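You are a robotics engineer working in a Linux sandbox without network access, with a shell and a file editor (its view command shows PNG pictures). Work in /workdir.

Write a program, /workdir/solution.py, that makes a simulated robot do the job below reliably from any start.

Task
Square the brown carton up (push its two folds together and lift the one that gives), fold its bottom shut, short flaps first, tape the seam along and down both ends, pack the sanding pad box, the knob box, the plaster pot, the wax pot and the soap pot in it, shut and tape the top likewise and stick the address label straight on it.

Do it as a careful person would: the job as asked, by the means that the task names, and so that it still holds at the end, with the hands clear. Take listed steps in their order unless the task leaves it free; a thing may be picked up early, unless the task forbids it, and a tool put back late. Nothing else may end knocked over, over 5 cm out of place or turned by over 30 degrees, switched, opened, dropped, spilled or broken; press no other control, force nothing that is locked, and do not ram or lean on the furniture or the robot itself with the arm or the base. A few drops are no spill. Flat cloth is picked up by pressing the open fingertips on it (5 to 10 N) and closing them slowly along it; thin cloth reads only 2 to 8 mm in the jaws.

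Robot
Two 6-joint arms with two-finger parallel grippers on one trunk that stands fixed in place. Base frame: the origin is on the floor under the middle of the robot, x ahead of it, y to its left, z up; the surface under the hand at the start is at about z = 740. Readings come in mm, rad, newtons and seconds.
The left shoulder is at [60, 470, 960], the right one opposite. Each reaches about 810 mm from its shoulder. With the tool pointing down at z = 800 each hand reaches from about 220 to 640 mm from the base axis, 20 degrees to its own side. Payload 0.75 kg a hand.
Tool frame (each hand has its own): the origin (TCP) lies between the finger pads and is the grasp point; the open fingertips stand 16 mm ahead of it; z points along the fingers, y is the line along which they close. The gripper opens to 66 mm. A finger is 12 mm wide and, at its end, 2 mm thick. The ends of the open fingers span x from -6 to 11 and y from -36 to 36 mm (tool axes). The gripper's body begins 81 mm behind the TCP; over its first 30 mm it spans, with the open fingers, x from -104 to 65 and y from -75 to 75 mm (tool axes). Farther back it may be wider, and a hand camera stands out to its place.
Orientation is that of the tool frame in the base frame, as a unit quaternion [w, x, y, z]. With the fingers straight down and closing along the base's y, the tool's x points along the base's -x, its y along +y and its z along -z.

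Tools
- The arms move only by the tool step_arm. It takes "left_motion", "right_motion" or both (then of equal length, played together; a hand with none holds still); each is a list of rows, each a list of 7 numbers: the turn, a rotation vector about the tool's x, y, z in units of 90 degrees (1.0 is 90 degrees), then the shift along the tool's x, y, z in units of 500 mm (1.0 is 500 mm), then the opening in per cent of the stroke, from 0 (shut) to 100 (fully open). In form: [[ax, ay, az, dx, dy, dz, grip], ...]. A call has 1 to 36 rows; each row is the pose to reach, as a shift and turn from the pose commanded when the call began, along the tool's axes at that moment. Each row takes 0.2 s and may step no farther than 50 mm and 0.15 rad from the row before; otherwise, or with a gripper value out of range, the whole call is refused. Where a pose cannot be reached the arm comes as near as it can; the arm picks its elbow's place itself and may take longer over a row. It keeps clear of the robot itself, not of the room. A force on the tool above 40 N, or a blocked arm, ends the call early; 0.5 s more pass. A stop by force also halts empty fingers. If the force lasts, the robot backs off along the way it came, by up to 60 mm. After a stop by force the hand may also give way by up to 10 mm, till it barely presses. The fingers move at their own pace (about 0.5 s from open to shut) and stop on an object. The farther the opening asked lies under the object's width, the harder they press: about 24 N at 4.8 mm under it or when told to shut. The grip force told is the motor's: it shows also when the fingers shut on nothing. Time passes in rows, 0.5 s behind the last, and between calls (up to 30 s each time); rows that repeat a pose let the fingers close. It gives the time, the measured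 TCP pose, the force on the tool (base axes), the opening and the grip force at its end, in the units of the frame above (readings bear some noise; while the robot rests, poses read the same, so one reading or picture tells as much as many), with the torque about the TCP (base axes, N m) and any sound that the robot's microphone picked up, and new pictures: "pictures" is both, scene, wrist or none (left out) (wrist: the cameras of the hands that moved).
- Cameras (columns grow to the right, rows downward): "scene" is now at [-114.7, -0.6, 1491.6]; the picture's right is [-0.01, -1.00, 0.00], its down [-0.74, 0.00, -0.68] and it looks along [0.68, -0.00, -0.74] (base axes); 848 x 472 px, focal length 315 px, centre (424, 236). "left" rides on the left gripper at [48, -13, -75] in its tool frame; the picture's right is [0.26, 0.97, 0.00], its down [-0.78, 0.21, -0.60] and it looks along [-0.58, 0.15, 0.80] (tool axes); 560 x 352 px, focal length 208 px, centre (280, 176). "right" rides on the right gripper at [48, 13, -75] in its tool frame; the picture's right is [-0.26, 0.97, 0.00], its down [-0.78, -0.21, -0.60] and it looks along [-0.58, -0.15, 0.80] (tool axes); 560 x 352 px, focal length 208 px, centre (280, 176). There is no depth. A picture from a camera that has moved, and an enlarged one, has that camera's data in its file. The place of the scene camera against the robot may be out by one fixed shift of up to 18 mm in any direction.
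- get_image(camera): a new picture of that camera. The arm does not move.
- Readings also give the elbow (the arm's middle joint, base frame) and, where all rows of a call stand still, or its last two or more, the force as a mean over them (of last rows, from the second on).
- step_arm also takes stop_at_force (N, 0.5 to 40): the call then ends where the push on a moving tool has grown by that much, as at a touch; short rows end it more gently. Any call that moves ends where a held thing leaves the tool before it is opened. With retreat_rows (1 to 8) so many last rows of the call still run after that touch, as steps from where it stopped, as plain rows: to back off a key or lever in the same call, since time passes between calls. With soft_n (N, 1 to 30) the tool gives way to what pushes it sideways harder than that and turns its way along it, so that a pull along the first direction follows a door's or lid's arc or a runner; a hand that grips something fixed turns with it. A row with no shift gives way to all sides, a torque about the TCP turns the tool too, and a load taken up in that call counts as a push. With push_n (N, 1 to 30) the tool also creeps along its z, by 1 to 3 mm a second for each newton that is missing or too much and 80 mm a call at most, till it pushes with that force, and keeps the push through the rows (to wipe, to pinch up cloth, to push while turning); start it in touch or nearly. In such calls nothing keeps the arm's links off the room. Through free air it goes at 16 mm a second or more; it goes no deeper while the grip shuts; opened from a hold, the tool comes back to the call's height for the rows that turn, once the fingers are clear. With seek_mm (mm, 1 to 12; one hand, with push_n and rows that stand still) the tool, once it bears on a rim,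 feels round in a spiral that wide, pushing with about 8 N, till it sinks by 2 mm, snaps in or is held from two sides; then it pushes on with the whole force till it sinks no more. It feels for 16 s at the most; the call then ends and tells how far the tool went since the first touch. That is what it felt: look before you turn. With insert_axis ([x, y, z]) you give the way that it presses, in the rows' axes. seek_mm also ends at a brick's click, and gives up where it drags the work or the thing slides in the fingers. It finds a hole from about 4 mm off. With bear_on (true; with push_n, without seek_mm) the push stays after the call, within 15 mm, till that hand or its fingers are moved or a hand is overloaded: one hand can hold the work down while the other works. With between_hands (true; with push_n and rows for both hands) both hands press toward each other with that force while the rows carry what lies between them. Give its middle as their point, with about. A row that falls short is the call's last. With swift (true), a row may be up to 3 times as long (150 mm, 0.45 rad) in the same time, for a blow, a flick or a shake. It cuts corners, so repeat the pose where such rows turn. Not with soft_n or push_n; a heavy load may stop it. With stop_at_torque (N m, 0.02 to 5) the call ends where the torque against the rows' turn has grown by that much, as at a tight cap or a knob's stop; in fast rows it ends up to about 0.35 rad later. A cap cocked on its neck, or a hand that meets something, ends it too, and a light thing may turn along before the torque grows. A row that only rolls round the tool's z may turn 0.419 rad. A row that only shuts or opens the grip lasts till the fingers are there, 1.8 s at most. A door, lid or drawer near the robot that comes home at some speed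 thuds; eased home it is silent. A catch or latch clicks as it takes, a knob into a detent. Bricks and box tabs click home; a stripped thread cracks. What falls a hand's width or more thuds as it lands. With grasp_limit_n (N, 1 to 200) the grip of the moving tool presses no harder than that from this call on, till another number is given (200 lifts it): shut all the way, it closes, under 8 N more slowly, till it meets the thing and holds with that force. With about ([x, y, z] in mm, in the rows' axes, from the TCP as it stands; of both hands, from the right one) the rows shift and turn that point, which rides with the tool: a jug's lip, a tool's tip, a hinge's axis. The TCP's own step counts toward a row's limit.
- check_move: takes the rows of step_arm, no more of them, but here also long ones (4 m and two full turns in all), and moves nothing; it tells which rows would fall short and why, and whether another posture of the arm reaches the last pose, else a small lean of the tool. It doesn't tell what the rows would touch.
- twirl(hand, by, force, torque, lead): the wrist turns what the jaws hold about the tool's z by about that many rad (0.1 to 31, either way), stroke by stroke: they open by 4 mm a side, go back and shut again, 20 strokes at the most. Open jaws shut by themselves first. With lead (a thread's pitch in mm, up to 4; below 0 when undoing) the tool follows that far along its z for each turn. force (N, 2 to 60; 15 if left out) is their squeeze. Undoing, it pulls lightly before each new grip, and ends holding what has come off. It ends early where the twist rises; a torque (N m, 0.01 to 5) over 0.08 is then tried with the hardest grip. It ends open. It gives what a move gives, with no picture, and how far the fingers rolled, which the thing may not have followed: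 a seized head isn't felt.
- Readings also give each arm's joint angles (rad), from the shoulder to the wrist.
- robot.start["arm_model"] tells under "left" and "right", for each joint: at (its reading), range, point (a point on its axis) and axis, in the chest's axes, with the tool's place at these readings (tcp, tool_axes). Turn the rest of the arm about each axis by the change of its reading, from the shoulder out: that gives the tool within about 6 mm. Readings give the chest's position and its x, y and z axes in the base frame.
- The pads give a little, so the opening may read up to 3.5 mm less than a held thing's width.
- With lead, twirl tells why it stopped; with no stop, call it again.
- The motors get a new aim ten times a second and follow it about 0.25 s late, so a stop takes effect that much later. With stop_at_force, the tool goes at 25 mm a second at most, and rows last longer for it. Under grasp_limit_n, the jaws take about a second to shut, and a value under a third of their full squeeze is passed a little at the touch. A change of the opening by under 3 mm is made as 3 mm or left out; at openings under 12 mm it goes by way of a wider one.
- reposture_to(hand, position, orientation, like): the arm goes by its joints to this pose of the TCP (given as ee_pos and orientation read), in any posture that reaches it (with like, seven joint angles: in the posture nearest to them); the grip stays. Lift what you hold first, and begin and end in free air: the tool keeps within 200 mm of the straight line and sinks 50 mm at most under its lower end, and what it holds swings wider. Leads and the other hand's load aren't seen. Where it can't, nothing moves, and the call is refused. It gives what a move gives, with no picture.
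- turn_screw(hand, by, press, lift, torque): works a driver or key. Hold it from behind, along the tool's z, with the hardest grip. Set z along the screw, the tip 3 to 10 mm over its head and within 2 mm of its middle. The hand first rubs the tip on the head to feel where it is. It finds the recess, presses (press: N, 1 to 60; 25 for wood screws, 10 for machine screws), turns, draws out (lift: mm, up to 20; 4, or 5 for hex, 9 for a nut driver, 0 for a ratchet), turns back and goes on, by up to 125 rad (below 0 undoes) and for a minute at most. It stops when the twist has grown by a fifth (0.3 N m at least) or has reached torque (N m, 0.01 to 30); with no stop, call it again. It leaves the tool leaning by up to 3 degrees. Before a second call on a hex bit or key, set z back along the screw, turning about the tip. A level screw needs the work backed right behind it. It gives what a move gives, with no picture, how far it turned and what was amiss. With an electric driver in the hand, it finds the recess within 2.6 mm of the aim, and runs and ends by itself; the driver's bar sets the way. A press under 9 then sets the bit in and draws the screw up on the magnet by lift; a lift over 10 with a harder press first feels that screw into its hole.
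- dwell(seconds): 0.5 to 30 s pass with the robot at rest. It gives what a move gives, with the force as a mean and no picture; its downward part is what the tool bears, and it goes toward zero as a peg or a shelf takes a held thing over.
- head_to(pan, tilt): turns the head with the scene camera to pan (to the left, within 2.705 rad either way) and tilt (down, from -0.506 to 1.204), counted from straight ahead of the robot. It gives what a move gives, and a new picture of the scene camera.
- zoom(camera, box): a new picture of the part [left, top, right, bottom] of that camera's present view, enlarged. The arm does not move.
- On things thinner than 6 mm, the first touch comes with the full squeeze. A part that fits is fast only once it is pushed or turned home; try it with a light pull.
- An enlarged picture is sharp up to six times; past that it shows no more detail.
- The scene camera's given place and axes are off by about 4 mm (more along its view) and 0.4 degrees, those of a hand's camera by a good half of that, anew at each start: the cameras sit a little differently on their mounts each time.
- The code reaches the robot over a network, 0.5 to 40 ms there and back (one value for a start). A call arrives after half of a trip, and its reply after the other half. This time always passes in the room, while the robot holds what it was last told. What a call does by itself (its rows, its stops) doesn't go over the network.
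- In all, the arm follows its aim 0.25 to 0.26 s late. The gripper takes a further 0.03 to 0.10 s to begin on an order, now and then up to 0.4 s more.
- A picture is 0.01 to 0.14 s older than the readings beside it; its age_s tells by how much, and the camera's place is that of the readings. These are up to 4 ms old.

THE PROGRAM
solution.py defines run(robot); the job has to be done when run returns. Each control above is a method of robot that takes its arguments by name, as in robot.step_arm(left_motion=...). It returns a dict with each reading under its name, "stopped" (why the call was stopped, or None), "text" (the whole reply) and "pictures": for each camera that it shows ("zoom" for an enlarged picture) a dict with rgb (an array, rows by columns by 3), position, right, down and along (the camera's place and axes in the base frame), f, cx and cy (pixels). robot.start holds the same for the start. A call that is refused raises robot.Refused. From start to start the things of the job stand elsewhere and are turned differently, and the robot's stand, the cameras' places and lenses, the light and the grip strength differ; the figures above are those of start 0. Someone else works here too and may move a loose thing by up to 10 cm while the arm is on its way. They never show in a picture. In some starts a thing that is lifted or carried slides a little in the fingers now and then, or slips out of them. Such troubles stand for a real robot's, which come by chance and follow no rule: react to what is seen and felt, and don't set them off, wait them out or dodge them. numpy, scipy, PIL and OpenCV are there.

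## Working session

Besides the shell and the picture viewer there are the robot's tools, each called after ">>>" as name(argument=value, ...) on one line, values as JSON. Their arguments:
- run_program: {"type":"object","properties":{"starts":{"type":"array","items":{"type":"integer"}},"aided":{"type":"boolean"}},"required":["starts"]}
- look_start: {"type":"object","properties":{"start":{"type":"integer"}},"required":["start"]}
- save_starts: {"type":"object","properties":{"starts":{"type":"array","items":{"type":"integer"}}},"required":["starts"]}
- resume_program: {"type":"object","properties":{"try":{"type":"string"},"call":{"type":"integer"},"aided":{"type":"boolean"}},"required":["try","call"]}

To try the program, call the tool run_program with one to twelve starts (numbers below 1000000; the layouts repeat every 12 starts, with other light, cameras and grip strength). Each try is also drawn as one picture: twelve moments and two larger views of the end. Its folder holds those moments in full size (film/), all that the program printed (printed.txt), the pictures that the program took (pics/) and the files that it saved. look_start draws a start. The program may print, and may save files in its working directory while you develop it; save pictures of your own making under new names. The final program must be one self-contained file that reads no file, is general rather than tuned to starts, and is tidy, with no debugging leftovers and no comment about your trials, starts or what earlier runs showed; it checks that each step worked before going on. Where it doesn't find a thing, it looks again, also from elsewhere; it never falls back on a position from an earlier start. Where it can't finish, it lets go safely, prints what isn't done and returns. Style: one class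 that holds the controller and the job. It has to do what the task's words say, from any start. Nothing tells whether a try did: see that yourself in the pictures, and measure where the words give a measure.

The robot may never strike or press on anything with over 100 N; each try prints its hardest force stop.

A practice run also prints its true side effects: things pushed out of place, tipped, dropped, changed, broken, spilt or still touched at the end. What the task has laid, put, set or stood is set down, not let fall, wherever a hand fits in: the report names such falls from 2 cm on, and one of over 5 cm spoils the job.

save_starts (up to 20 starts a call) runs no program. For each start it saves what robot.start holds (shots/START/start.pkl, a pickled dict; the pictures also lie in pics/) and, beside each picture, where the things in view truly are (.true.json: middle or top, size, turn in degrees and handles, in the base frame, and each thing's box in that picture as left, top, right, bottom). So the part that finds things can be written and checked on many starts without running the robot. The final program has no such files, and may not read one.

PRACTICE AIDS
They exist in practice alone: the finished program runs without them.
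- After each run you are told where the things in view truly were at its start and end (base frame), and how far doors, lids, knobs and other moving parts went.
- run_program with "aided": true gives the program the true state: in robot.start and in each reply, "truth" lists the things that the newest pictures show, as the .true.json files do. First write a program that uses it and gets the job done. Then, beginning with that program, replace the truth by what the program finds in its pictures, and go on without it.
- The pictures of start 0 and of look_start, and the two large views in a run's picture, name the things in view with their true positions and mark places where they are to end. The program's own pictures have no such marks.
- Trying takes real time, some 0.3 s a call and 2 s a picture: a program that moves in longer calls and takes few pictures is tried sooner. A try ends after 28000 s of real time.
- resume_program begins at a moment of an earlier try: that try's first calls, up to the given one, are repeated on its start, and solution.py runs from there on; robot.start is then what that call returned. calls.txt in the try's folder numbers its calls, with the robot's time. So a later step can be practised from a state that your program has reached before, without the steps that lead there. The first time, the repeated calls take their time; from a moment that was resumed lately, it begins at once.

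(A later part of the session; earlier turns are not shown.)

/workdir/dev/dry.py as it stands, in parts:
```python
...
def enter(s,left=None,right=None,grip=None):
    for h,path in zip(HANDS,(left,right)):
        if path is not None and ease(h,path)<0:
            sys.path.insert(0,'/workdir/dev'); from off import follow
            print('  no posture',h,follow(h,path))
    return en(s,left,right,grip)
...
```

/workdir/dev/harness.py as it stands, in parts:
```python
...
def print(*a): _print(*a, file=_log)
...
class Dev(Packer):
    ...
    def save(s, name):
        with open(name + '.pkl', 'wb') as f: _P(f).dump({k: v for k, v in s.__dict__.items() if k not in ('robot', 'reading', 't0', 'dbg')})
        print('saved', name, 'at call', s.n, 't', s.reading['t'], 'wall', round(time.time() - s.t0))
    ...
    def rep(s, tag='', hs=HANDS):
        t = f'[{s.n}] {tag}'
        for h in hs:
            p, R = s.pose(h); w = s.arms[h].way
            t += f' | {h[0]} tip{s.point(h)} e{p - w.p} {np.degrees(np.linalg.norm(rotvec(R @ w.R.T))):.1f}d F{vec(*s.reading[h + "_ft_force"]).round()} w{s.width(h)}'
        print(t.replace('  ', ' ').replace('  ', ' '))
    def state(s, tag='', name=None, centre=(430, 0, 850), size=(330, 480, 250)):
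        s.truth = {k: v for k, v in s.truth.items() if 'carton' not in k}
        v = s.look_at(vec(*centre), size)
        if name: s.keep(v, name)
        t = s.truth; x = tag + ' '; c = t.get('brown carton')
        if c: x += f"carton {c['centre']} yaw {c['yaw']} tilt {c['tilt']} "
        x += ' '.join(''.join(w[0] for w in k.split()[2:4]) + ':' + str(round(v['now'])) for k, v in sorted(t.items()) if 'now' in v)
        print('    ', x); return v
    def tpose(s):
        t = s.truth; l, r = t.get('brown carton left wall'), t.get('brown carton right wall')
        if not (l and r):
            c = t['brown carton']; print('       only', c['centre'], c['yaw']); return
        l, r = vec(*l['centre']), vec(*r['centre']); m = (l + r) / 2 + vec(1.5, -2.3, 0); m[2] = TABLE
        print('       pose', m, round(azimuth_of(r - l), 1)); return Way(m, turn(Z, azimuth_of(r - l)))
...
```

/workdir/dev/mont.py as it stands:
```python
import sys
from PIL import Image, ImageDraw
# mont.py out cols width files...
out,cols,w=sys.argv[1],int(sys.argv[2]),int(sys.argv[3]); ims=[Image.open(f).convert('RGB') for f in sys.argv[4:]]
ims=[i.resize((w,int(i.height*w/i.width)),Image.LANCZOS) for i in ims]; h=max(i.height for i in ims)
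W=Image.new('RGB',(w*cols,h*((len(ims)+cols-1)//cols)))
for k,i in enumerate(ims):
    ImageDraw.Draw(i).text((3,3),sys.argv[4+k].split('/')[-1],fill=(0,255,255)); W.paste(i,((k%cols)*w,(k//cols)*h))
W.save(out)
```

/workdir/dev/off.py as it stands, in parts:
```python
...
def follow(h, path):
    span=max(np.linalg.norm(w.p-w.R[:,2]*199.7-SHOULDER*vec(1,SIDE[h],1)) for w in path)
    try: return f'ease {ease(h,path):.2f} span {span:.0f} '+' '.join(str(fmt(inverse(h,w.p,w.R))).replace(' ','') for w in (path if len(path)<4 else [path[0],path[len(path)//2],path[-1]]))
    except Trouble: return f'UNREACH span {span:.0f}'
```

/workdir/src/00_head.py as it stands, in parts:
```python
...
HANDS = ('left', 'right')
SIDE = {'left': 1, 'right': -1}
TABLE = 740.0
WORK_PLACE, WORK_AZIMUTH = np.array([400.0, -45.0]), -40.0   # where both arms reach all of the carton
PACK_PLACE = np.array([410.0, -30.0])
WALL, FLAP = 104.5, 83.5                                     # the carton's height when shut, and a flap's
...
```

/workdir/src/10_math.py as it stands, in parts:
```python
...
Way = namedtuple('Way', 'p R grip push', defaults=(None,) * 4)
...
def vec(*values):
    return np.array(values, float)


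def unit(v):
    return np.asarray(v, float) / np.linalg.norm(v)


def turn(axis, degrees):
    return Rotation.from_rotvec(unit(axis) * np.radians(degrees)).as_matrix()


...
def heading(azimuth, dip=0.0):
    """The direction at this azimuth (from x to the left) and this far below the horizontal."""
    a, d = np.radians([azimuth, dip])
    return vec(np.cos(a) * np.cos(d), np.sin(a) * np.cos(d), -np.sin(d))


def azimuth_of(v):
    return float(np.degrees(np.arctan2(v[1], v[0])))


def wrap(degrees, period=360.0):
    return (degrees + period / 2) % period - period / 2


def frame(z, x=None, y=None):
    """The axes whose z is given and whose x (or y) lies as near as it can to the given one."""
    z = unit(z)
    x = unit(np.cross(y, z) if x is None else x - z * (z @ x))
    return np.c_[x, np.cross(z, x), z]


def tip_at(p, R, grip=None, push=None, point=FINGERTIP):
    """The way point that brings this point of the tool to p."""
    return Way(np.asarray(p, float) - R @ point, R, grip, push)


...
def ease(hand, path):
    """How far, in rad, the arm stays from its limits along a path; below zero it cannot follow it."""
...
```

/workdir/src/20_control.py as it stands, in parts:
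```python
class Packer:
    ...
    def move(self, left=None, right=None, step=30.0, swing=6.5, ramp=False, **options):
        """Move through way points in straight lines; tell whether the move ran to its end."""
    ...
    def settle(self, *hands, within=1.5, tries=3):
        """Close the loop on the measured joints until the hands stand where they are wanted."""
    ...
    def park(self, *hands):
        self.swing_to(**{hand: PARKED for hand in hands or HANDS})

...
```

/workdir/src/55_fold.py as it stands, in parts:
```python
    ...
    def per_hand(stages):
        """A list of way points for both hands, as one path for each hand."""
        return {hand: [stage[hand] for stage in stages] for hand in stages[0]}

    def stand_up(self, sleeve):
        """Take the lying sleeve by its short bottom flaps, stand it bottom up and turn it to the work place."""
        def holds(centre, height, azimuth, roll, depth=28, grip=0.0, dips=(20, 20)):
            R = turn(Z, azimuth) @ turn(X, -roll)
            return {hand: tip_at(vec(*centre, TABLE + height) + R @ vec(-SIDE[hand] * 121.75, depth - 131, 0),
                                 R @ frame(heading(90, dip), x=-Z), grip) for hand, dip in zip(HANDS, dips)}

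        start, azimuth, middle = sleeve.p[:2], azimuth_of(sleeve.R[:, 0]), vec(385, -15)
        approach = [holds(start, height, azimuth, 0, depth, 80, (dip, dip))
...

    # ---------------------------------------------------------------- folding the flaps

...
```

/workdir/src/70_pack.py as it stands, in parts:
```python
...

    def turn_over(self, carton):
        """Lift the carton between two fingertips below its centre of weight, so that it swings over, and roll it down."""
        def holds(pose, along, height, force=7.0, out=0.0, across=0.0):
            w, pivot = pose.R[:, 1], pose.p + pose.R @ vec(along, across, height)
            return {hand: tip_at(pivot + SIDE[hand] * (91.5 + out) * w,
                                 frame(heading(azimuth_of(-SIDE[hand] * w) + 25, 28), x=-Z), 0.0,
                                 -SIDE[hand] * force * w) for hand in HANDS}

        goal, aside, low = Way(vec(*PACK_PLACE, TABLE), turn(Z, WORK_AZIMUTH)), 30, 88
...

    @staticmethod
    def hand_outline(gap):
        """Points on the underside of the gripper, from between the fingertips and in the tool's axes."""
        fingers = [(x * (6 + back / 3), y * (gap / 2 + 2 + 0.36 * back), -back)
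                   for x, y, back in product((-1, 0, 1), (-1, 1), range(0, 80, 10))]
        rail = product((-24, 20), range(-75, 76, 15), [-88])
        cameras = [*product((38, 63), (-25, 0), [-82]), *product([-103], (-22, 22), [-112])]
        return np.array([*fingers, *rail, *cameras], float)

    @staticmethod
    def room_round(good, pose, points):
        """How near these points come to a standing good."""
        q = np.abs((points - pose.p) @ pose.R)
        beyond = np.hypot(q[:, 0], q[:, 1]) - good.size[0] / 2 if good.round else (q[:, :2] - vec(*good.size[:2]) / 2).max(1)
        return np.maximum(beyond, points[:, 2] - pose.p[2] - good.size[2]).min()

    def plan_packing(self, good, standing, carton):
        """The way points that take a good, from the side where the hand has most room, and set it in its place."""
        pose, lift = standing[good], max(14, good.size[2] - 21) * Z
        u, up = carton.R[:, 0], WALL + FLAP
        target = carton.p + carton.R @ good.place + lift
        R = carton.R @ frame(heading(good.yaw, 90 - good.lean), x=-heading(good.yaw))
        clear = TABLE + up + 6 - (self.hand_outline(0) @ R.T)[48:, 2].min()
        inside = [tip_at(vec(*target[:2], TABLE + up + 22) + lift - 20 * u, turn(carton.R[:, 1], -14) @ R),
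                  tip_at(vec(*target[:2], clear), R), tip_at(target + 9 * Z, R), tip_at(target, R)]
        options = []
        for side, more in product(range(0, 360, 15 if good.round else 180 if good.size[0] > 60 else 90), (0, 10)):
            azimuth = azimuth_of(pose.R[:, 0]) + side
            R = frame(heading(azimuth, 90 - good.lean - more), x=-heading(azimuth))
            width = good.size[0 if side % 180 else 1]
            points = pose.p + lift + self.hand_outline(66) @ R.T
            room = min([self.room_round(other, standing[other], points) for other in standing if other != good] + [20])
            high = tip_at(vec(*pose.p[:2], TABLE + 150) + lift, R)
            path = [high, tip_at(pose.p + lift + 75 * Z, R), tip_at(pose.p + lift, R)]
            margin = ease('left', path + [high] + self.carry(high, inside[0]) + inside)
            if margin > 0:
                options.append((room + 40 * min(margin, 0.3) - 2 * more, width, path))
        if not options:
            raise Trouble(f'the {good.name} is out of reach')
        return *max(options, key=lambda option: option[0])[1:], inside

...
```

```bash
cd /workdir; cat dev/harness.py dev/dry.py dev/mk.sh; python dev/mont.py tmp/m.png 2 700 runs/048_start6/v0.png runs/048_start6/v1.png
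```

```text
# ======================= dev harness =======================
import json, pickle, time, os
from PIL import Image
np.set_printoptions(precision=1, suppress=True, linewidth=200)
_log = open('log.txt', 'w', buffering=1)
_print = print; DRY = False; OBST = {}
def print(*a): _print(*a, file=_log)
class _P(pickle.Pickler):
    def persistent_id(s, o): return (type(o).__name__, tuple(o)) if isinstance(o, tuple) and hasattr(o, '_fields') else None
class _U(pickle.Unpickler):
    def persistent_load(s, i): return globals()[i[0]](*i[1])
class Dev(Packer):
    def __init__(s, robot, load=None):
        s.n = 0; s.truth = {}; s.t0 = time.time()
        Packer.__init__(s, robot); s.note(robot.start)
        if load: s.__dict__.update(_U(open('/workdir/runs/' + load + '.pkl', 'rb')).load())
        for a in s.arms.values(): a.__dict__.setdefault('weight', 0.0); a.__dict__.setdefault('contact', np.zeros(3))
    def note(s, o):
        for t in o.get('truth') or []: s.truth[t['name']] = t
    def call(s, control, **k):
        o = Packer.call(s, control, **k); s.n += 1; s.note(o)

        if o.get('stopped'): print(f'   [{s.n}] STOPPED', o['stopped'][:200])
        elif control == 'step_arm':
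            for l in o['text'].split('\n'):
                if l.strip() and not l.startswith(('t:', 'stops so', 'left_', 'right_', 'chest', 'head', 'left joints', 'right joints')): print(f'   [{s.n}] !!', l[:200])
        return o
    def save(s, name):
        with open(name + '.pkl', 'wb') as f: _P(f).dump({k: v for k, v in s.__dict__.items() if k not in ('robot', 'reading', 't0', 'dbg')})
        print('saved', name, 'at call', s.n, 't', s.reading['t'], 'wall', round(time.time() - s.t0))
    def keep(s, view, name):
        Image.fromarray(view.rgb).save(name + '.png'); pickle.dump((tuple(view._replace(rgb=None)), s.truth), open(name + '.view', 'wb')); return view
    def rep(s, tag='', hs=HANDS):
        t = f'[{s.n}] {tag}'
        for h in hs:
            p, R = s.pose(h); w = s.arms[h].way
            t += f' | {h[0]} tip{s.point(h)} e{p - w.p} {np.degrees(np.linalg.norm(rotvec(R @ w.R.T))):.1f}d F{vec(*s.reading[h + "_ft_force"]).round()} w{s.width(h)}'
        print(t.replace('  ', ' ').replace('  ', ' '))
    def state(s, tag='', name=None, centre=(430, 0, 850), size=(330, 480, 250)):
        s.truth = {k: v for k, v in s.truth.items() if 'carton' not in k}
        v = s.look_at(vec(*centre), size)
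        if name: s.keep(v, name)
        t = s.truth; x = tag + ' '; c = t.get('brown carton')
        if c: x += f"carton {c['centre']} yaw {c['yaw']} tilt {c['tilt']} "
        x += ' '.join(''.join(w[0] for w in k.split()[2:4]) + ':' + str(round(v['now'])) for k, v in sorted(t.items()) if 'now' in v)
        print('    ', x); return v
    def tpose(s):
        t = s.truth; l, r = t.get('brown carton left wall'), t.get('brown carton right wall')
        if not (l and r):
            c = t['brown carton']; print('       only', c['centre'], c['yaw']); return
        l, r = vec(*l['centre']), vec(*r['centre']); m = (l + r) / 2 + vec(1.5, -2.3, 0); m[2] = TABLE
        print('       pose', m, round(azimuth_of(r - l), 1)); return Way(m, turn(Z, azimuth_of(r - l)))
    def gun_state(s, name, size=400):
        s.rep(name, ['right'])
        if DRY: return
        p, R = s.pose('right'); s.truth.pop('red tape gun', None)
        s.keep(s.look_at(p + R @ vec(30, 0, 30), (size * .7, size, size * .7)), name); t = s.truth.get('red tape gun')
        if t:
            c, h = vec(*t['centre']) + vec(1.5, -2.3, 0), vec(*t['handles'][0]) + vec(1.5, -2.3, 0)
            print('      gun', t['centre'], t['yaw'], t['tilt'], t['handles'], t['size'], 'in tool', (c - p) @ R, (h - p) @ R)
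    def roll_state(s, name, rim, size=(110, 110, 70), at=None):
        if DRY: return
        p, R = s.pose('right'); s.truth.pop('red tape gun', None); r = p + R @ s.arms['right'].contact
        s.keep(s.look_at(r + 15 * rim.R[:, 0] if at is None else at, size), name); t = s.truth.get('red tape gun')
        x = f"[{s.n}] {name} roller {(r - rim.p) @ rim.R} F{(vec(*s.reading['right_ft_force']) @ rim.R).round()} w{s.width('right')}"
        if t:
            c, h = vec(*t['centre']) + vec(1.5, -2.3, 0), vec(*t['handles'][0]) + vec(1.5, -2.3, 0)
            x += f" low {t['foot_top_z'][0]} tilt {t['tilt']} in tool {(c - p) @ R} {(h - p) @ R}"
        c = s.truth['brown carton']; x += f" C{c['centre']} {c['yaw']} {c['tilt']} " + ' '.join(str(s.truth.get(f'brown carton {k} bottom flap', {}).get('now')) for k in ('front', 'back'))
        print(x)
    def tgoods(s):
        t = s.truth
        return {g: Way(vec(t[g.name]['centre'][0] + 1.5, t[g.name]['centre'][1] - 2.3, BOARD), turn(Z, t[g.name]['yaw'])) for g in GOODS}
    def where(s, carton):
        print('      ', ' '.join(f"{g.name[:4]}{((vec(*t['centre']) + vec(1.5, -2.3, -g.size[2] / 2) - carton.p) @ carton.R).round()} t{t['tilt']}" for g in GOODS if (t := s.truth.get(g.name))))
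"""kinematic dry run of solution.py (dev build): python dev/dry.py"""
import os, sys, builtins, traceback
os.chdir('/workdir/tmp'); G={'__name__':'sol'}
src=open('/workdir/solution.py').read().replace("def print(*a): _print(*a, file=_log)","")
exec(compile(src,'solution.py','exec'),G); globals().update({k:v for k,v in G.items() if not k.startswith('__')})
def hull(h,q,grip):
    """spheres (centre, radius) of the hand and forearm"""
    p,R=forward(h,q); g=grip*.33; S=[]
    for s in (-1,1):
        for z,r in ((14,3),(0,7),(-20,12),(-45,20)): S.append((vec(2,s*(g+r),z),r))
        for y in (20,55): S.append((vec(0,s*y,-88),21))
    S+=[(vec(55,-13*SIDE[h],-78),13),(vec(35,-8*SIDE[h],-95),10),(vec(-82,0,-110),32),(vec(-40,0,-125),22),(vec(0,0,-130),28),(vec(0,0,-165),32),(vec(0,0,-200),36)]
    held=getattr(F.b,'held',None)
    if h=='right' and held is not None:
        S+=[(held.p+held.R@vec(38+28*np.cos(a),9.5+28*np.sin(a),0),27) for a in np.arange(6)*1.047]+[(held.p+held.R@vec(141.5,-50.5,c),12) for c in (-16,0,16)]+[(held.p+held.R@vec(a,b,0),14) for a,b in ((-140,-18.5),(-110,-18.5),(100,-25))]
    C=[p+R@c for c,r in S]; r=[r for c,r in S]
    W=p-R[:,2]*199.7; E=SHOULDER*vec(1,SIDE[h],1)+about(2,-SIDE[h]*q[0])@about(1,q[1])@UPPER_ARM
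    for f in (.15,.3,.45,.6,.8,1): C.append(W+f*(E-W)); r.append(32)
    return np.array(C),np.array(r,float)
F=SimpleNamespace(b=None)
class Fake:
    def __init__(s):
        s.q={h:PARKED.copy() for h in HANDS}; s.g={h:100. for h in HANDS}; s.t=0; s.n=0; s.start=s.reply(); s.obst=None; s.b=None
    def reply(s,stopped=None):
        o=dict(t=round(s.t,1),stopped=stopped,text='')
        for h in HANDS:
            p,R=forward(h,s.q[h]); x,y,z,w=Rotation.from_matrix(R).as_quat()
            o.update({h+'_ee_pos':p,h+'_orientation':[w,x,y,z],h+'_joint angles':np.insert(s.q[h],2,0),h+'_grip_width':s.g[h]*.66,h+'_ft_force':[0,0,0],h+'_gripper_force':0,h+'_moment':[0,0,0]})
        return o
    def dwell(s,seconds): s.t+=seconds; return s.reply()
    def step_arm(s,**k):
        s.n+=1; rows={h:k[h+'_motion'] for h in HANDS if h+'_motion' in k}; P0={h:forward(h,s.q[h]) for h in rows}; bad={}
        def flag(key,v): bad[key]=min(bad.get(key,1e9),v)
        N=len(next(iter(rows.values()))); prev=dict(P0)
        for i in range(N):
            for h in rows:
                r=np.array(rows[h][i]); p,R=P0[h][0]+P0[h][1]@r[3:6]*500,P0[h][1]@from_rotvec(r[:3]*np.pi/2)
                if np.linalg.norm(p-prev[h][0])>50 or np.linalg.norm(rotvec(R.T@prev[h][1]))>.15: flag(h+' ROWSTEP',-np.linalg.norm(p-prev[h][0]))
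                prev[h]=p,R; q=inverse(h,p,R)
                if abs(q-s.q[h]).max()>.4: flag(h+' jump',-abs(q-s.q[h]).max())
                s.q[h]=q; s.g[h]=r[6]
                m=np.minimum(q-JOINT_MIN,JOINT_MAX-q)
                if m.min()<.05: flag(h+f' limit{m.argmin()+1}',m.min())
                sp=np.linalg.norm(p-R[:,2]*199.7-SHOULDER*vec(1,SIDE[h],1))
            H={h:hull(h,s.q[h],s.g[h]) for h in HANDS}
            d=(np.linalg.norm(H['left'][0][:,None]-H['right'][0][None],axis=2)-H['left'][1][:,None]-H['right'][1][None]).min()
            if d<15: flag('HANDS',d)
            for h in rows:
                C,r=H[h]; d=(np.linalg.norm(np.maximum(C[:,[0,2]]-(190,833),0),axis=1)-r).min()
                if d<22: flag(h+' deck',d)
                d=(C[:,2]-r)[C[:,0]>240].min(initial=999)-740
                if d<-1: flag(h+' table',d)
                swinging=any(f.name=='swing_to' for f in traceback.extract_stack())
                for name,(c,az,size,always) in G['OBST'].items():
                    if not (swinging or always): continue
                    L=(C-vec(*c,TABLE+size[2]/2))@turn(Z,az)
                    d=(np.linalg.norm(np.maximum(abs(L)-vec(*size)/2,0),axis=1)-r).min()
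                    if d<(20 if swinging else 5): flag(h+' '+name,d)
        s.t+=N*.2+.5
        if bad:
            fr=[f for f in traceback.extract_stack() if f.filename=='solution.py' and f.name not in ('call','move','shift','touch','swing_to','enter','park','settle')][-1]
            print(f'  dry[{s.n}] {fr.name}:{fr.lineno}',{k:round(float(v),2) for k,v in bad.items()})
        return s.reply('touch' if 'stop_at_force' in k else None)
def fmt(q): return np.degrees(q).round().astype(int).tolist()
F=Fake(); init=Dev.__init__
def dinit(s,robot,load=None):
    init(s,robot,load); F.b=s
    if load:
        for h in HANDS: F.q[h]=s.arms[h].q.copy(); F.g[h]=s.arms[h].grip; s.arms[h].offset=np.zeros(6); s.arms[h].bias=np.zeros(6)
        s.reading=F.reply()
        for h in HANDS: s.arms[h].command=s.read_pose(h)
Dev.__init__=dinit; G['DRY']=True; G['DEAD_BAND']=0*DEAD_BAND
for n in ('state','rep','save','keep','look_at','look_from','calibrate','settle'): setattr(Dev,n,lambda *a,**k:None)
en=Packer.enter
def enter(s,left=None,right=None,grip=None):
    for h,path in zip(HANDS,(left,right)):
        if path is not None and ease(h,path)<0:
            sys.path.insert(0,'/workdir/dev'); from off import follow
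            print('  no posture',h,follow(h,path))
    return en(s,left,right,grip)
Packer.enter=enter
try: G['run'](F); print('dry ok t',round(F.t),'calls',F.n,{h:fmt(F.q[h]) for h in HANDS})
except Trouble as e:
    import traceback; print('dry TROUBLE',e,[(f.name,f.lineno) for f in traceback.extract_tb(e.__traceback__)][1:])
#!/bin/bash
# mk.sh [exp files] -> dev build; no args -> final build
cd /workdir
if [ $# -eq 0 ]; then cat src/[0-9]*.py > solution.py; else cat src/[0-8]*.py dev/harness.py "$@" > solution.py; fi
python -m py_compile solution.py
```

View /workdir/tmp/m.png

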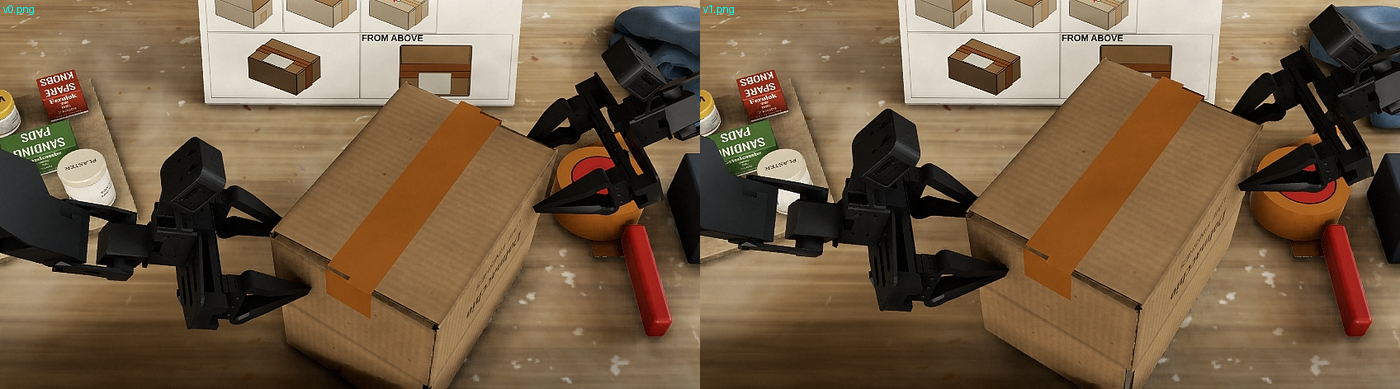

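```bash
cd /workdir; tail -22 runs/047_start6/solution.py; cat dev/off.py
```

```text
def run(robot):
    b=Dev(robot,'044_start6/back'); OBST['carton']=((391,-51),-35,(247,177,186),0)
    pose=Way(vec(391.5,-50.8,TABLE),turn(Z,-34.8))
    def holds(height, force, out=0.0, grip=0., az=25, dip=28, along=0):
        w, pivot = pose.R[:, 1], pose.p + pose.R @ vec(along, 0, height)
        return {hand: tip_at(pivot + SIDE[hand] * (91.5 + out) * w, frame(heading(azimuth_of(-SIDE[hand] * w) + az, dip), x=-Z), grip, -SIDE[hand] * force * w) for hand in HANDS}
    def st(tag):
        if DRY: return
        b.call('get_image',camera='right'); c=b.truth['brown carton']; print('   ',tag,b.reading['t'],c['centre'],c['yaw'],c['tilt'])
    b.enter(**b.per_hand([holds(260,0,25)]),grip=0.); b.move(**holds(140,0,18)); b.settle(*HANDS,within=2)
    for force in (7,13):
        b.move(**b.per_hand([holds(140,f) for f in (0,3,force)]),step=4); b.rep(force); st('clamped')
        b.move(**holds(165,force),step=13); b.rep('up'); st('up')
        for i in range(2): b.wait(1); st('wait')
        b.move(**holds(150,force),step=13); b.move(**holds(150,0,12),step=8); b.move(**holds(140,0,12))
    b.move(**holds(140,0,35,100.,8,35)); b.settle(*HANDS,within=2)
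    for force in (7,13):
        k=dict(grip=100.,az=8,dip=35)
        b.move(**b.per_hand([holds(140,f,**k) for f in (0,3,force)]),step=4); b.rep(force); st('clamped')
        b.move(**holds(165,force,**k),step=13); b.rep('up'); st('up')
        for i in range(2): b.wait(1); st('wait')
        b.move(**holds(150,force,**k),step=13); b.move(**holds(150,0,12,**k),step=8); b.move(**holds(140,0,12,**k))
# offline use: from off import *
import glob, os, sys, pickle, json
os.chdir('/workdir')
exec(''.join(open(f).read() for f in sorted(glob.glob('src/[0-8]*.py'))))
from PIL import Image
np.set_printoptions(precision=1, suppress=True, linewidth=200)
P = Packer.__new__(Packer)
def loadview(f):
    v, truth = pickle.load(open(f + '.view', 'rb')); return View(np.array(Image.open(f + '.png').convert('RGB')), *v[1:]), truth
def draw(view, lines, im=None, col=(0, 255, 0)):
    im = view.rgb.copy() if im is None else im
    for a, b in project(view, lines): cv2.line(im, tuple(((a - .5) * 16).astype(int)), tuple(((b - .5) * 16).astype(int)), col, 1, cv2.LINE_AA, 4)
    return im
def fmt(q): return (np.degrees(q)).round().astype(int).tolist()
def follow(h, path):
    span=max(np.linalg.norm(w.p-w.R[:,2]*199.7-SHOULDER*vec(1,SIDE[h],1)) for w in path)
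    try: return f'ease {ease(h,path):.2f} span {span:.0f} '+' '.join(str(fmt(inverse(h,w.p,w.R))).replace(' ','') for w in (path if len(path)<4 else [path[0],path[len(path)//2],path[-1]]))
    except Trouble: return f'UNREACH span {span:.0f}'
```

```bash
cd /workdir; cat > dev/vk.py <<'EOF'
import sys; sys.path.insert(0,'/workdir/dev'); from off import *
def vee(p,R,hand,corner,dip,xs,delta=0,out=0):
    su,sw=corner; a=np.radians(45+delta)
    mid=vec(su*(123.5-33*np.sin(a)),sw*(88.5-33*np.cos(a)),0)
    z=vec(-su*np.cos(a),-sw*np.sin(a),0)
    Rl=frame(heading(azimuth_of(z),dip),x=xs*Z)
    return tip_at(p+R@(mid+out*unit(mid)),R@Rl)
def path(hand,sense,xs,phi0,phi1,c0,c1,dips,delta,H=215):
    out=[]; s=SIDE[hand]; d=unit((-100.2,65.2,0))
    for f in np.linspace(0,1,13):
        phi=phi0+f*(phi1-phi0); R=turn(Z,phi-azimuth_of(d))@turn(d,sense*180*f)
        h=np.interp(f,[0,.17,.83,1],[150,H,H,80])
        out.append(vee(vec(*(np.array(c0)+f*(np.array(c1)-c0)),TABLE+h),R,hand,(-s,s),np.interp(f,[0,.5,1],dips),xs,delta))
    return out
if __name__=='__main__':
  for hand in HANDS:
    for sense in (1,-1):
        for xs in (-1,1):
            best=[]
            for d0,dm,delta in product((10,25,35),(-25,0,25),(-15,0,12)):
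                p=path(hand,sense,xs,112,120,(390,-50),(390,-50),(d0,dm,-28),delta); best.append((round(ease(hand,p),2),d0,dm,delta,p))
            best.sort(key=lambda t:-t[0]); print(hand,sense,xs,[b[:4] for b in best[:4]]); print('      ',follow(hand,best[0][4]))
EOF
python dev/vk.py
```

```text
left 1 -1 [(np.float64(-0.04), 10, 25, -15), (np.float64(-0.04), 25, 25, -15), (np.float64(-0.04), 35, 25, -15), (np.float64(-0.22), 10, 0, -15)]
       ease -0.04 span 337 [49,24,134,162,60,-173] [35,21,124,119,68,-59] [52,28,130,164,41,7]
left 1 1 [(np.float64(-0.26), 10, 0, -15), (np.float64(-0.26), 10, 25, -15), (np.float64(-0.26), 25, 0, -15), (np.float64(-0.26), 25, 25, -15)]
       ease -0.26 span 309 [49,25,134,162,60,6] [50,15,136,164,58,98] [52,27,130,164,40,-173]
left -1 -1 [(np.float64(-0.12), 35, 25, 12), (np.float64(-3.17), 10, -25, -15), (np.float64(-3.17), 10, 0, -15), (np.float64(-3.17), 10, 25, -15)]
       ease -0.12 span 381 [38,20,113,82,42,-118] [68,8,126,-120,34,37] [70,30,125,-133,43,-21]
left -1 1 [(np.float64(-0.02), 10, -25, -15), (np.float64(-0.02), 10, 0, -15), (np.float64(-0.02), 25, -25, -15), (np.float64(-0.13), 35, -25, -15)]
       ease -0.02 span 337 [49,25,134,162,60,6] [35,27,124,124,76,-67] [52,27,130,164,40,-173]
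right 1 -1 [(np.float64(0.33), 10, -25, -15), (np.float64(0.33), 10, 0, -15), (np.float64(0.33), 25, -25, -15), (np.float64(0.33), 35, -25, -15)]
       ease 0.33 span 497 [14,47,84,75,92,-131] [14,34,108,102,85,-52] [16,48,82,62,79,49]
right 1 1 [(np.float64(-1.01), 10, -25, -15), (np.float64(-1.01), 10, 0, -15), (np.float64(-1.01), 10, 25, -15), (np.float64(-1.01), 25, -25, -15)]
       ease -1.01 span 496 [14,47,84,75,92,48] [14,34,109,102,85,127] [17,48,83,62,79,-130]
right -1 -1 [(-1.0, 10, -25, 12), (-1.0, 10, 0, 12), (-1.0, 10, 25, 12), (-1.0, 25, -25, 12)]
       ease -1.00 span 621 [15,32,115,99,73,-147] [19,72,44,98,129,153] [21,69,38,51,109,57]
right -1 1 [(np.float64(0.34), 10, 0, -15), (np.float64(0.34), 10, 25, -15), (np.float64(0.34), 25, 0, -15), (np.float64(0.34), 25, 25, -15)]
       ease 0.34 span 528 [14,47,84,75,92,48] [14,42,82,81,98,-35] [17,48,83,62,79,-130]
```

```bash
cd /workdir; cat > dev/vk2.py <<'EOF'
import sys; sys.path.insert(0,'/workdir/dev'); from vk import *
def path2(hand,phis,cs,dips,delta,H=215):
    out=[]; s=SIDE[hand]; d=unit((-100.2,65.2,0))
    st=[(0,103,0,0),(0,125,0,0)]+[(f,np.interp(f,[0,.2,.8,1],[150,H,H,130]),1,f) for f in np.linspace(0,1,13)]+[(1,100,2,1),(1,85,2,1)]
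    for f,h,i,g in st:
        R=turn(Z,phis[i]-azimuth_of(d))@turn(d,-180*f)
        out.append(vee(vec(*cs[i],TABLE+h),R,hand,(-s,s),np.interp(g,[0,.5,1],dips),1,delta))
    return out
for hand in HANDS:
  for phi,c in product((90,100,110),((390,-50),(410,-30),(410,0),(430,-30))):
    best=[]
    for dm,delta in product((-20,0,20),(-20,-12,0,10)):
        p=path2(hand,(112,phi,max(phi,100)),((391,-51),c,c),(35,dm,-35),delta); best.append((round(float(ease(hand,p)),2),dm,delta,p))
    best.sort(key=lambda t:-t[0]); print(hand,phi,c,[b[:3] for b in best[:5]],follow(hand,best[0][3]))
EOF
python dev/vk2.py
```

```text
left 90 (390, -50) [(0.31, -20, 0), (0.31, 0, 0), (0.31, 20, 0), (0.25, -20, -12), (0.25, 0, -12)] ease 0.31 span 455 [43,24,121,112,32,40] [27,33,94,85,78,-32] [45,26,123,136,28,-153]
left 90 (410, -30) [(0.34, -20, 0), (0.34, 0, 0), (0.34, 20, 0), (0.25, -20, -12), (0.25, 0, -12)] ease 0.34 span 465 [43,24,121,112,32,40] [23,35,91,82,81,-31] [40,26,122,128,30,-149]
left 90 (410, 0) [(0.37, -20, 0), (0.37, 0, 0), (0.37, 20, 0), (0.25, -20, -12), (0.25, 0, -12)] ease 0.37 span 454 [43,24,121,112,32,40] [20,33,94,81,84,-33] [36,24,126,126,33,-150]
left 90 (430, -30) [(0.34, -20, 0), (0.34, 0, 0), (0.34, 20, 0), (0.25, -20, -12), (0.25, 0, -12)] ease 0.34 span 483 [43,24,121,112,32,40] [22,38,85,82,82,-28] [38,27,119,123,29,-145]
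left 100 (390, -50) [(0.25, -20, -12), (0.25, -20, 0), (0.25, 0, -12), (0.25, 0, 0), (0.17, 20, 0)] ease 0.25 span 409 [49,21,126,143,26,23] [28,32,110,105,79,-53] [38,28,117,108,35,-139]
left 100 (410, -30) [(0.3, -20, 0), (0.3, 0, 0), (0.3, 20, 0), (0.25, -20, -12), (0.25, 0, -12)] ease 0.30 span 411 [43,24,121,112,32,40] [25,27,106,92,72,-38] [40,26,122,128,30,-149]
left 100 (410, 0) [(0.35, -20, 0), (0.35, 0, 0), (0.35, 20, 0), (0.25, -20, -12), (0.25, 0, -12)] ease 0.35 span 398 [43,24,121,112,32,40] [21,25,109,89,74,-39] [36,24,126,126,33,-150]
left 100 (430, -30) [(0.31, -20, 0), (0.31, 0, 0), (0.31, 20, 0), (0.25, -20, -12), (0.25, 0, -12)] ease 0.31 span 429 [43,24,121,112,32,40] [24,29,101,90,72,-35] [38,27,119,123,29,-145]
left 110 (390, -50) [(0.13, -20, -12), (-0.04, -20, 0), (-0.04, 0, -12), (-0.04, 0, 0), (-0.18, -20, -20)] ease 0.13 span 362 [49,21,126,143,26,23] [33,26,121,119,73,-62] [45,25,124,135,29,-154]
left 110 (410, -30) [(0.25, -20, -12), (0.1, 0, -12), (0.06, -20, 0), (0.06, 0, 0), (-0.04, -20, -20)] ease 0.25 span 368 [49,21,126,143,26,23] [29,27,120,115,75,-60] [41,25,124,128,31,-150]
left 110 (410, 0) [(0.25, -20, -12), (0.2, 0, -12), (0.08, -20, 0), (0.08, 0, 0), (0.05, -20, -20)] ease 0.25 span 355 [49,21,126,143,26,23] [24,26,123,111,78,-61] [36,23,128,125,34,-151]
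left 110 (430, -30) [(0.25, -20, -12), (0.18, 0, -12), (0.13, -20, 0), (0.13, 0, 0), (0.03, -20, -20)] ease 0.25 span 386 [49,21,126,143,26,23] [27,29,116,113,75,-58] [38,27,120,122,31,-146]
right 90 (390, -50) [(0.49, 20, 0), (0.48, -20, -12), (0.48, 0, -12), (0.48, 0, 0), (0.48, 20, -12)] ease 0.49 span 439 [18,34,101,68,61,53] [21,27,136,133,90,-73] [19,37,98,62,68,-131]
right 90 (410, -30) [(0.48, -20, -12), (0.48, 0, -12), (0.48, 20, -12), (0.46, 0, 0), (0.46, 20, 0)] ease 0.48 span 473 [18,40,89,59,72,55] [15,36,98,87,93,-44] [20,35,103,71,58,-129]
right 90 (410, 0) [(0.48, -20, -12), (0.48, 0, -12), (0.48, 20, -12), (0.43, 0, 0), (0.43, 20, 0)] ease 0.48 span 473 [18,40,89,59,72,55] [19,37,95,89,91,-42] [24,36,100,72,56,-126]
right 90 (430, -30) [(0.48, -20, -12), (0.48, 0, -12), (0.48, 20, -12), (0.41, 0, 0), (0.41, 20, 0)] ease 0.48 span 473 [18,40,89,59,72,55] [15,39,92,86,94,-41] [19,37,98,69,60,-127]
right 100 (390, -50) [(0.48, 0, -12), (0.48, 20, -12), (0.41, 20, 0), (0.4, -20, -20), (0.4, 0, -20)] ease 0.48 span 473 [18,40,89,59,72,55] [13,31,109,92,88,-49] [19,32,110,72,58,-133]
right 100 (410, -30) [(0.48, 0, -12), (0.48, 20, -12), (0.42, 20, 0), (0.4, -20, -20), (0.4, 0, -20)] ease 0.48 span 473 [18,40,89,59,72,55] [15,34,102,93,87,-46] [20,35,103,71,58,-129]
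right 100 (410, 0) [(0.48, 0, -12), (0.48, 20, -12), (0.4, -20, -20), (0.4, 0, -20), (0.4, 20, -20)] ease 0.48 span 477 [18,40,89,59,72,55] [19,35,100,96,84,-45] [24,36,100,72,56,-126]
right 100 (430, -30) [(0.48, 0, -12), (0.48, 20, -12), (0.4, -20, -20), (0.4, 0, -20), (0.4, 20, -20)] ease 0.48 span 487 [18,40,89,59,72,55] [14,36,97,93,87,-43] [19,37,98,69,60,-127]
right 110 (390, -50) [(0.47, 20, -12), (0.4, 0, -20), (0.4, 0, -12), (0.4, 20, -20), (0.28, 20, 0)] ease 0.47 span 484 [18,40,89,59,72,55] [14,29,112,101,81,-52] [18,38,96,62,68,-129]
right 110 (410, -30) [(0.44, 20, -12), (0.4, 0, -20), (0.4, 20, -20), (0.38, 0, -12), (0.25, -20, -20)] ease 0.44 span 508 [18,40,89,59,72,55] [16,32,106,102,80,-49] [20,42,89,62,68,-125]
right 110 (410, 0) [(0.41, 20, -12), (0.4, 0, -20), (0.4, 20, -20), (0.35, 0, -12), (0.21, -20, -20)] ease 0.41 span 517 [18,40,89,59,72,55] [20,33,104,104,77,-48] [23,43,85,63,67,-122]
right 110 (430, -30) [(0.37, 0, -20), (0.37, 20, -20), (0.37, 20, -12), (0.32, 0, -12), (0.17, -20, -20)] ease 0.37 span 536 [18,44,80,54,80,55] [14,41,79,80,91,-30] [19,40,92,66,63,-124]
```

```bash
cd /workdir; python - <<'EOF'
import re
s=open('src/55_fold.py').read()
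a=s.index('    def stand_up'); b=s.index('    # ---------------------------------------------------------------- folding')
new='''    @staticmethod
    def pinch(centre, height, azimuth, roll=90, depth=28, grip=0.0, dips=(10, -25)):
        """Both hands on the ends of two short flaps, which reach to 131 mm from this middle of the carton."""
        R = turn(Z, azimuth) @ turn(X, -roll)
        return {hand: tip_at(vec(*centre, TABLE + height) + R @ vec(-SIDE[hand] * 121.75, depth - 131, 0),
                             R @ frame(heading(90, dip), x=-Z), grip) for hand, dip in zip(HANDS, dips)}

    def stand_up(self, sleeve):
        """Take the lying sleeve by its short bottom flaps, stand it bottom up and turn it to the work place."""
        start, azimuth, middle = sleeve.p[:2], azimuth_of(sleeve.R[:, 0]), vec(385, -15)
        approach = [self.pinch(start, height, azimuth, 0, depth, 80, (dip, dip))
                    for height, depth, dip in ((210, -25, 30), (132, -16, 26), (122, 20, 22), (88.5, 28, 20))]
        rolling = [self.pinch(start + f * (middle - start), 88.5 * np.cos(f * np.pi / 2) + 135 * np.sin(f * np.pi / 2)
                              + 36 * np.sqrt(f * (1 - f)), azimuth + f * wrap(-90 - azimuth), 90 * f, dips=(20, 20))
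                   for f in np.linspace(0, 1, 7)]
        self.enter(**self.per_hand(approach + rolling), grip=80)
        self.move(**approach[1])
        self.settle(*HANDS, within=2.5)
        self.move(**self.per_hand(approach[2:]), step=15)
        self.move(**rolling[0])
        self.move(**self.per_hand(rolling[1:-1]), step=20, swing=5)
        self.move(**rolling[-1], step=8, swing=3)
        self.move(Way(grip=45.0), Way(grip=45.0))
        self.move(**self.pinch(middle, 135, -90, grip=45.0))
        self.carry_round(middle, 135, -90, WORK_PLACE)

    def carry_round(self, start, height, azimuth, goal):
        """Shut the fingers on the upright short flaps and set the carton down at the goal and the work's azimuth."""
        path = [self.pinch(start + f * (goal - start), height + up, azimuth + f * (WORK_AZIMUTH - azimuth))
                for f, up in ((0, 0), (0, 12), (0.25, 12), (0.5, 12), (0.75, 12), (1, 12), (1, -1))]
        self.move(**path[0])
        self.rep('regripped'); self.state('regripped', 'r0')
        self.move(**self.per_hand(path[1:-1]), step=20, swing=5)
        self.move(**path[-1], step=5)
        self.rep('down'); self.state('down', 'r1')
        self.move(Way(grip=60.0), Way(grip=60.0))
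        self.move(**self.pinch(goal, height, WORK_AZIMUTH, depth=-40, grip=60.0), step=20)

    def turn_over(self, carton):
        """Take two opposite corners of the carton in the open fingers and roll it over about that diagonal."""
        diagonal, middle, line = unit((-101.5, 64, 0)), vec(410, -15), 102.0

        def corners(centre, height, azimuth, f=0.0, force=6.0, out=0.0):
            R = turn(Z, azimuth - azimuth_of(diagonal)) @ turn(diagonal, -180 * f)
            return {hand: tip_at(vec(*centre, TABLE + height) + SIDE[hand] * (120 + out) * R @ diagonal,
                                 R @ frame(heading(48 - 90 * SIDE[hand], 34 - 68 * f), x=Z), 100.0,
                                 -SIDE[hand] * force * R @ diagonal) for hand in HANDS}

        start, azimuth, low = carton.p[:2], azimuth_of(carton.R @ diagonal), 82
        high = WALL + FLAP - low
        approach = [corners(start, height, azimuth, 0, 0, out) for height, out in ((290, 62), (high, 50), (high, 12))]
        rolling = [corners(start, high + 25, azimuth)]
        rolling += [corners(middle, np.interp(f, [0, 0.2, 0.6, 1], [175, 218, 218, 115]), line, f)
                    for f in np.linspace(0, 1, 13)]
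        leave = [corners(middle, height, line, 1, force, out)
                 for height, force, out in ((low - 2, 6, 0), (low, 0, 0), (low + 5, 0, 45), (270, 0, 70))]
        self.enter(**self.per_hand(approach + rolling + leave), grip=100.0)
        self.move(**self.per_hand(approach[:2]))
        self.move(**approach[2], step=15)
        self.settle(*HANDS, within=2.5)
        self.move(**self.per_hand([corners(start, high, azimuth, 0, force) for force in (0, 3, 6)]), step=4)
        self.rep('clamped'); self.state('clamped', 'v0')
        self.move(**self.per_hand(rolling[:2]), step=14)
        self.rep('lifted'); self.state('lifted', 'v1')
        self.move(**self.per_hand(rolling[2:8]), step=14)
        self.rep('half'); self.state('half', 'v2')
        self.move(**self.per_hand(rolling[8:]), step=14)
        self.rep('over'); self.state('over', 'v3')
        self.move(**leave[0], step=6)
        self.rep('down'); self.state('down', 'v4')
        self.move(**self.per_hand(leave[1:3]), step=12)
        self.move(**leave[3])
        azimuth = line + azimuth_of(diagonal) - 360
        above = [self.pinch(middle, 53, azimuth, depth=depth, grip=100.0) for depth in (-70, -20, 28)]
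        self.enter(**self.per_hand(above))
        self.move(**above[1])
        self.settle(*HANDS, within=2.5)
        self.move(**above[2], step=15)
        self.carry_round(middle, 53, azimuth, PACK_PLACE)

'''
open('src/55_fold.py','w').write(s[:a]+new+s[b:])
s=open('src/70_pack.py').read()
a=s.index('    def turn_over'); b=s.index('    @staticmethod\n    def hand_outline')
open('src/70_pack.py','w').write(s[:a]+s[b:])
EOF
cat > dev/e1.py <<'EOF'
def run(robot):
    b=Dev(robot,'044_start6/back'); OBST['carton']=((400,-30),-35,(260,260,186),0); OBST['gun']=((470,-290),0,(130,160,56),1); OBST['goods']=((500,400),0,(380,290,78),1)
    b.turn_over(Way(vec(391.5,-50.8,TABLE),turn(Z,-34.8)))
    b.park('left','right'); b.state('end','v9'); DRY or b.tpose(); b.save('up')
EOF
dev/mk.sh dev/e1.py; python dev/dry.py
```

```text
  dry[2] turn_over:643 {'left goods': 2.8}
  dry[3] turn_over:644 {'left goods': 2.96}
  no posture left UNREACH span 626
dry TROUBLE the work lies out of reach [('run', 959), ('turn_over', 660), ('enter', 80), ('enter', 323)]
```

```bash
cd /workdir; cat > dev/vk3.py <<'EOF'
import sys; sys.path.insert(0,'/workdir/dev'); from off import *
for d in (10,0,-10,-20,-30):
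  for hand in HANDS:
    m=vec(410,-15); az=-110
    p=[P.pinch(m,53,az,depth=dd,dips=(d,d))[hand] for dd in (-50,28)]+[P.pinch(m+f*(PACK_PLACE-m),65,az+f*70,dips=(d,d))[hand] for f in (0,.5,1)]+[P.pinch(PACK_PLACE,53,-40,depth=-40,dips=(d,d))[hand]]
    m=vec(385,-15); az=-90
    p2=[P.pinch(m+f*(WORK_PLACE-m),147,az+f*50,dips=(d,d))[hand] for f in (0,.5,1)]+[P.pinch(WORK_PLACE,135,-40,depth=-40,dips=(d,d))[hand]]
    print(d,hand,follow(hand,p),'|',follow(hand,p2))
EOF
python dev/vk3.py
```

```text
10 left UNREACH span 618 | ease 0.37 span 573 [45,34,52,7,102,46] [56,27,63,10,88,106] [56,29,49,10,99,108]
10 right UNREACH span 648 | UNREACH span 664
0 left ease 0.34 span 588 [43,42,39,0,99,23] [49,30,73,0,77,64] [58,28,65,0,87,108] | ease 0.30 span 585 [48,27,62,0,91,48] [60,30,57,0,93,110] [60,33,42,0,106,110]
0 right UNREACH span 615 | UNREACH span 633
-10 left ease 0.54 span 555 [45,31,58,-4,81,25] [53,27,79,-10,71,71] [62,31,61,-9,92,112] | ease 0.17 span 596 [51,21,71,-8,81,52] [64,34,51,-9,99,113] [64,38,32,-10,113,111]
-10 right ease 0.44 span 579 [52,18,80,-10,79,74] [43,26,80,-5,65,30] [39,40,45,2,85,-11] | ease 0.13 span 600 [49,17,79,-8,78,50] [38,35,49,2,86,-12] [38,41,27,2,102,-11]
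-20 left ease 0.44 span 561 [47,24,72,-10,66,29] [58,25,83,-21,67,80] [66,35,56,-18,98,115] | ease -0.04 span 605 [55,17,80,-17,72,59] [68,38,45,-18,106,114] [68,47,18,-21,123,107]
-20 right ease 0.61 span 543 [57,16,84,-20,76,81] [45,21,91,-13,52,36] [38,30,64,5,66,-13] | ease 0.59 span 564 [53,12,87,-17,69,57] [37,26,66,5,69,-14] [37,27,54,4,80,-13]
-30 left ease 0.33 span 570 [49,18,84,-18,52,37] [62,24,88,-33,64,90] [69,40,51,-27,104,116] | UNREACH span 613
-30 right ease 0.48 span 506 [61,16,88,-31,74,89] [47,17,100,-25,40,48] [37,24,78,9,50,-17] | ease 0.70 span 528 [57,9,94,-28,62,67] [36,19,80,9,52,-18] [36,18,70,8,63,-16]
```

```bash
cd /workdir; sed -i 's/dips=(10, -25)/dips=(0, -25)/; s/for depth in (-70, -20, 28)/for depth in (-45, -18, 28)/' src/55_fold.py; dev/mk.sh dev/e1.py; python dev/dry.py
```

```text
  dry[2] turn_over:643 {'left goods': 2.8}
  dry[3] turn_over:644 {'left goods': 2.96}
  dry[11] turn_over:660 {'right carton': 5.68}
dry ok t 45 calls 19 {'left': [-30, -35, 130, 0, 85, 0], 'right': [-30, -35, 130, 0, 85, 0]}
```

```bash
cd /workdir; sed -i 's/(low + 5, 0, 45), (270, 0, 70))/(low + 5, 0, 45), (200, 0, 65), (290, 0, 40))/; s/        self.move(\*\*leave\[3\])/        self.move(**self.per_hand(leave[3:]))/' src/55_fold.py; dev/mk.sh dev/e1.py; python dev/dry.py
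```

```text
  dry[2] turn_over:643 {'left goods': 2.8}
  dry[3] turn_over:644 {'left goods': 2.96}
  dry[11] turn_over:660 {'right carton': 14.53}
dry ok t 45 calls 19 {'left': [-30, -35, 130, 0, 85, 0], 'right': [-30, -35, 130, 0, 85, 0]}
```

>>> resume_program(try="044_start6", call=172, aided=true)

```text
start 6: the program ran to its end; ended at 338 s after 29 calls; force stops 0; side effects: none; picture: runs/049_start6/film.png
truly, at the start (base frame, mm): brown carton middle [435.0, 80.0, 742.0], turned -90.0 degrees; sanding pad box middle [567.0, 392.0, 766.0], turned 114.0 degrees; brown carton inside top [390.0, 80.0, 828.0], turned -90.0 degrees; knob box middle [665.0, 388.0, 769.0], turned 114.0 degrees; plaster pot middle [502.0, 317.0, 780.0], turned 114.0 degrees; wax pot middle [630.0, 466.0, 769.0], turned 114.0 degrees; soap pot middle [467.0, 396.0, 783.0], turned 114.0 degrees; address label middle [439.0, -445.0, 815.0], turned -90.0 degrees; brown carton back bottom flap middle [341.0, -90.0, 752.0], turned to 0.0 degrees (shut 90.0, open 0.0); brown carton back wall middle [435.0, -90.0, 752.0], turned to 178.0 degrees (shut 90.0, open 0.0); brown carton front bottom flap middle [341.0, 80.0, 742.0], turned to 0.0 degrees (shut 90.0, open 0.0); brown carton left bottom flap middle [345.0, 115.0, 749.0], turned to 0.0 degrees (shut 90.0, open 0.0); brown carton back top flap middle [529.0, -90.0, 752.0], turned to 0.0 degrees (shut 90.0, open 0.0); brown carton left wall middle [435.0, 115.0, 749.0], turned to 2.0 degrees (shut 90.0, open 0.0); brown carton front top flap middle [529.0, 80.0, 742.0], turned to 0.0 degrees (shut 90.0, open 0.0); brown carton left top flap middle [525.0, 115.0, 749.0], turned to 0.0 degrees (shut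 90.0, open 0.0)
truly, at the end (base frame, mm): brown carton middle [464.0, 40.0, 793.0], turned -42.0 degrees; sanding pad box middle [567.0, 392.0, 766.0], turned 114.0 degrees; brown carton inside top [406.0, -25.0, 748.0], turned -42.0 degrees; knob box middle [665.0, 388.0, 769.0], turned 114.0 degrees; plaster pot middle [502.0, 317.0, 780.0], turned 114.0 degrees; wax pot middle [630.0, 466.0, 769.0], turned 114.0 degrees; soap pot middle [467.0, 396.0, 783.0], turned 114.0 degrees; address label middle [439.0, -445.0, 815.0], turned -90.0 degrees; label feeder middle [465.0, -445.0, 777.0], turned -90.0 degrees
truly, parts that move: brown carton back bottom flap turns from 90 (shut) to 0 (open) degrees: 0 at the start, 0 to 90.2 on the way, 90.2 at the end; brown carton back wall turns from 90 (shut) to 0 (open) degrees: 178 at the start, 92.3 to 178 on the way, 92.3 at the end; brown carton front bottom flap turns from 90 (shut) to 0 (open) degrees: 0 at the start, 0 to 89.9 on the way, 89.9 at the end; brown carton left bottom flap turns from 90 (shut) to 0 (open) degrees: 0 at the start, 0 to 89.9 on the way, 89.7 at the end; brown carton back top flap turns from 90 (shut) to 0 (open) degrees: 0 at the start, -0.6 to 0 on the way, -0.6 at the end; brown carton left wall turns from 90 (shut) to 0 (open) degrees: 2 at the start, 2 to 87.7 on the way, 87.7 at the end; brown carton front top flap turns from 90 (shut) to 0 (open) degrees: 0 at the start, 0 to 1.1 on the way, 0.9 at the end; brown carton left top flap turns from 90 (shut) to 0 (open) degrees: 0 at the start, 0 to 0.5 on the way, 0.1 at the end
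```

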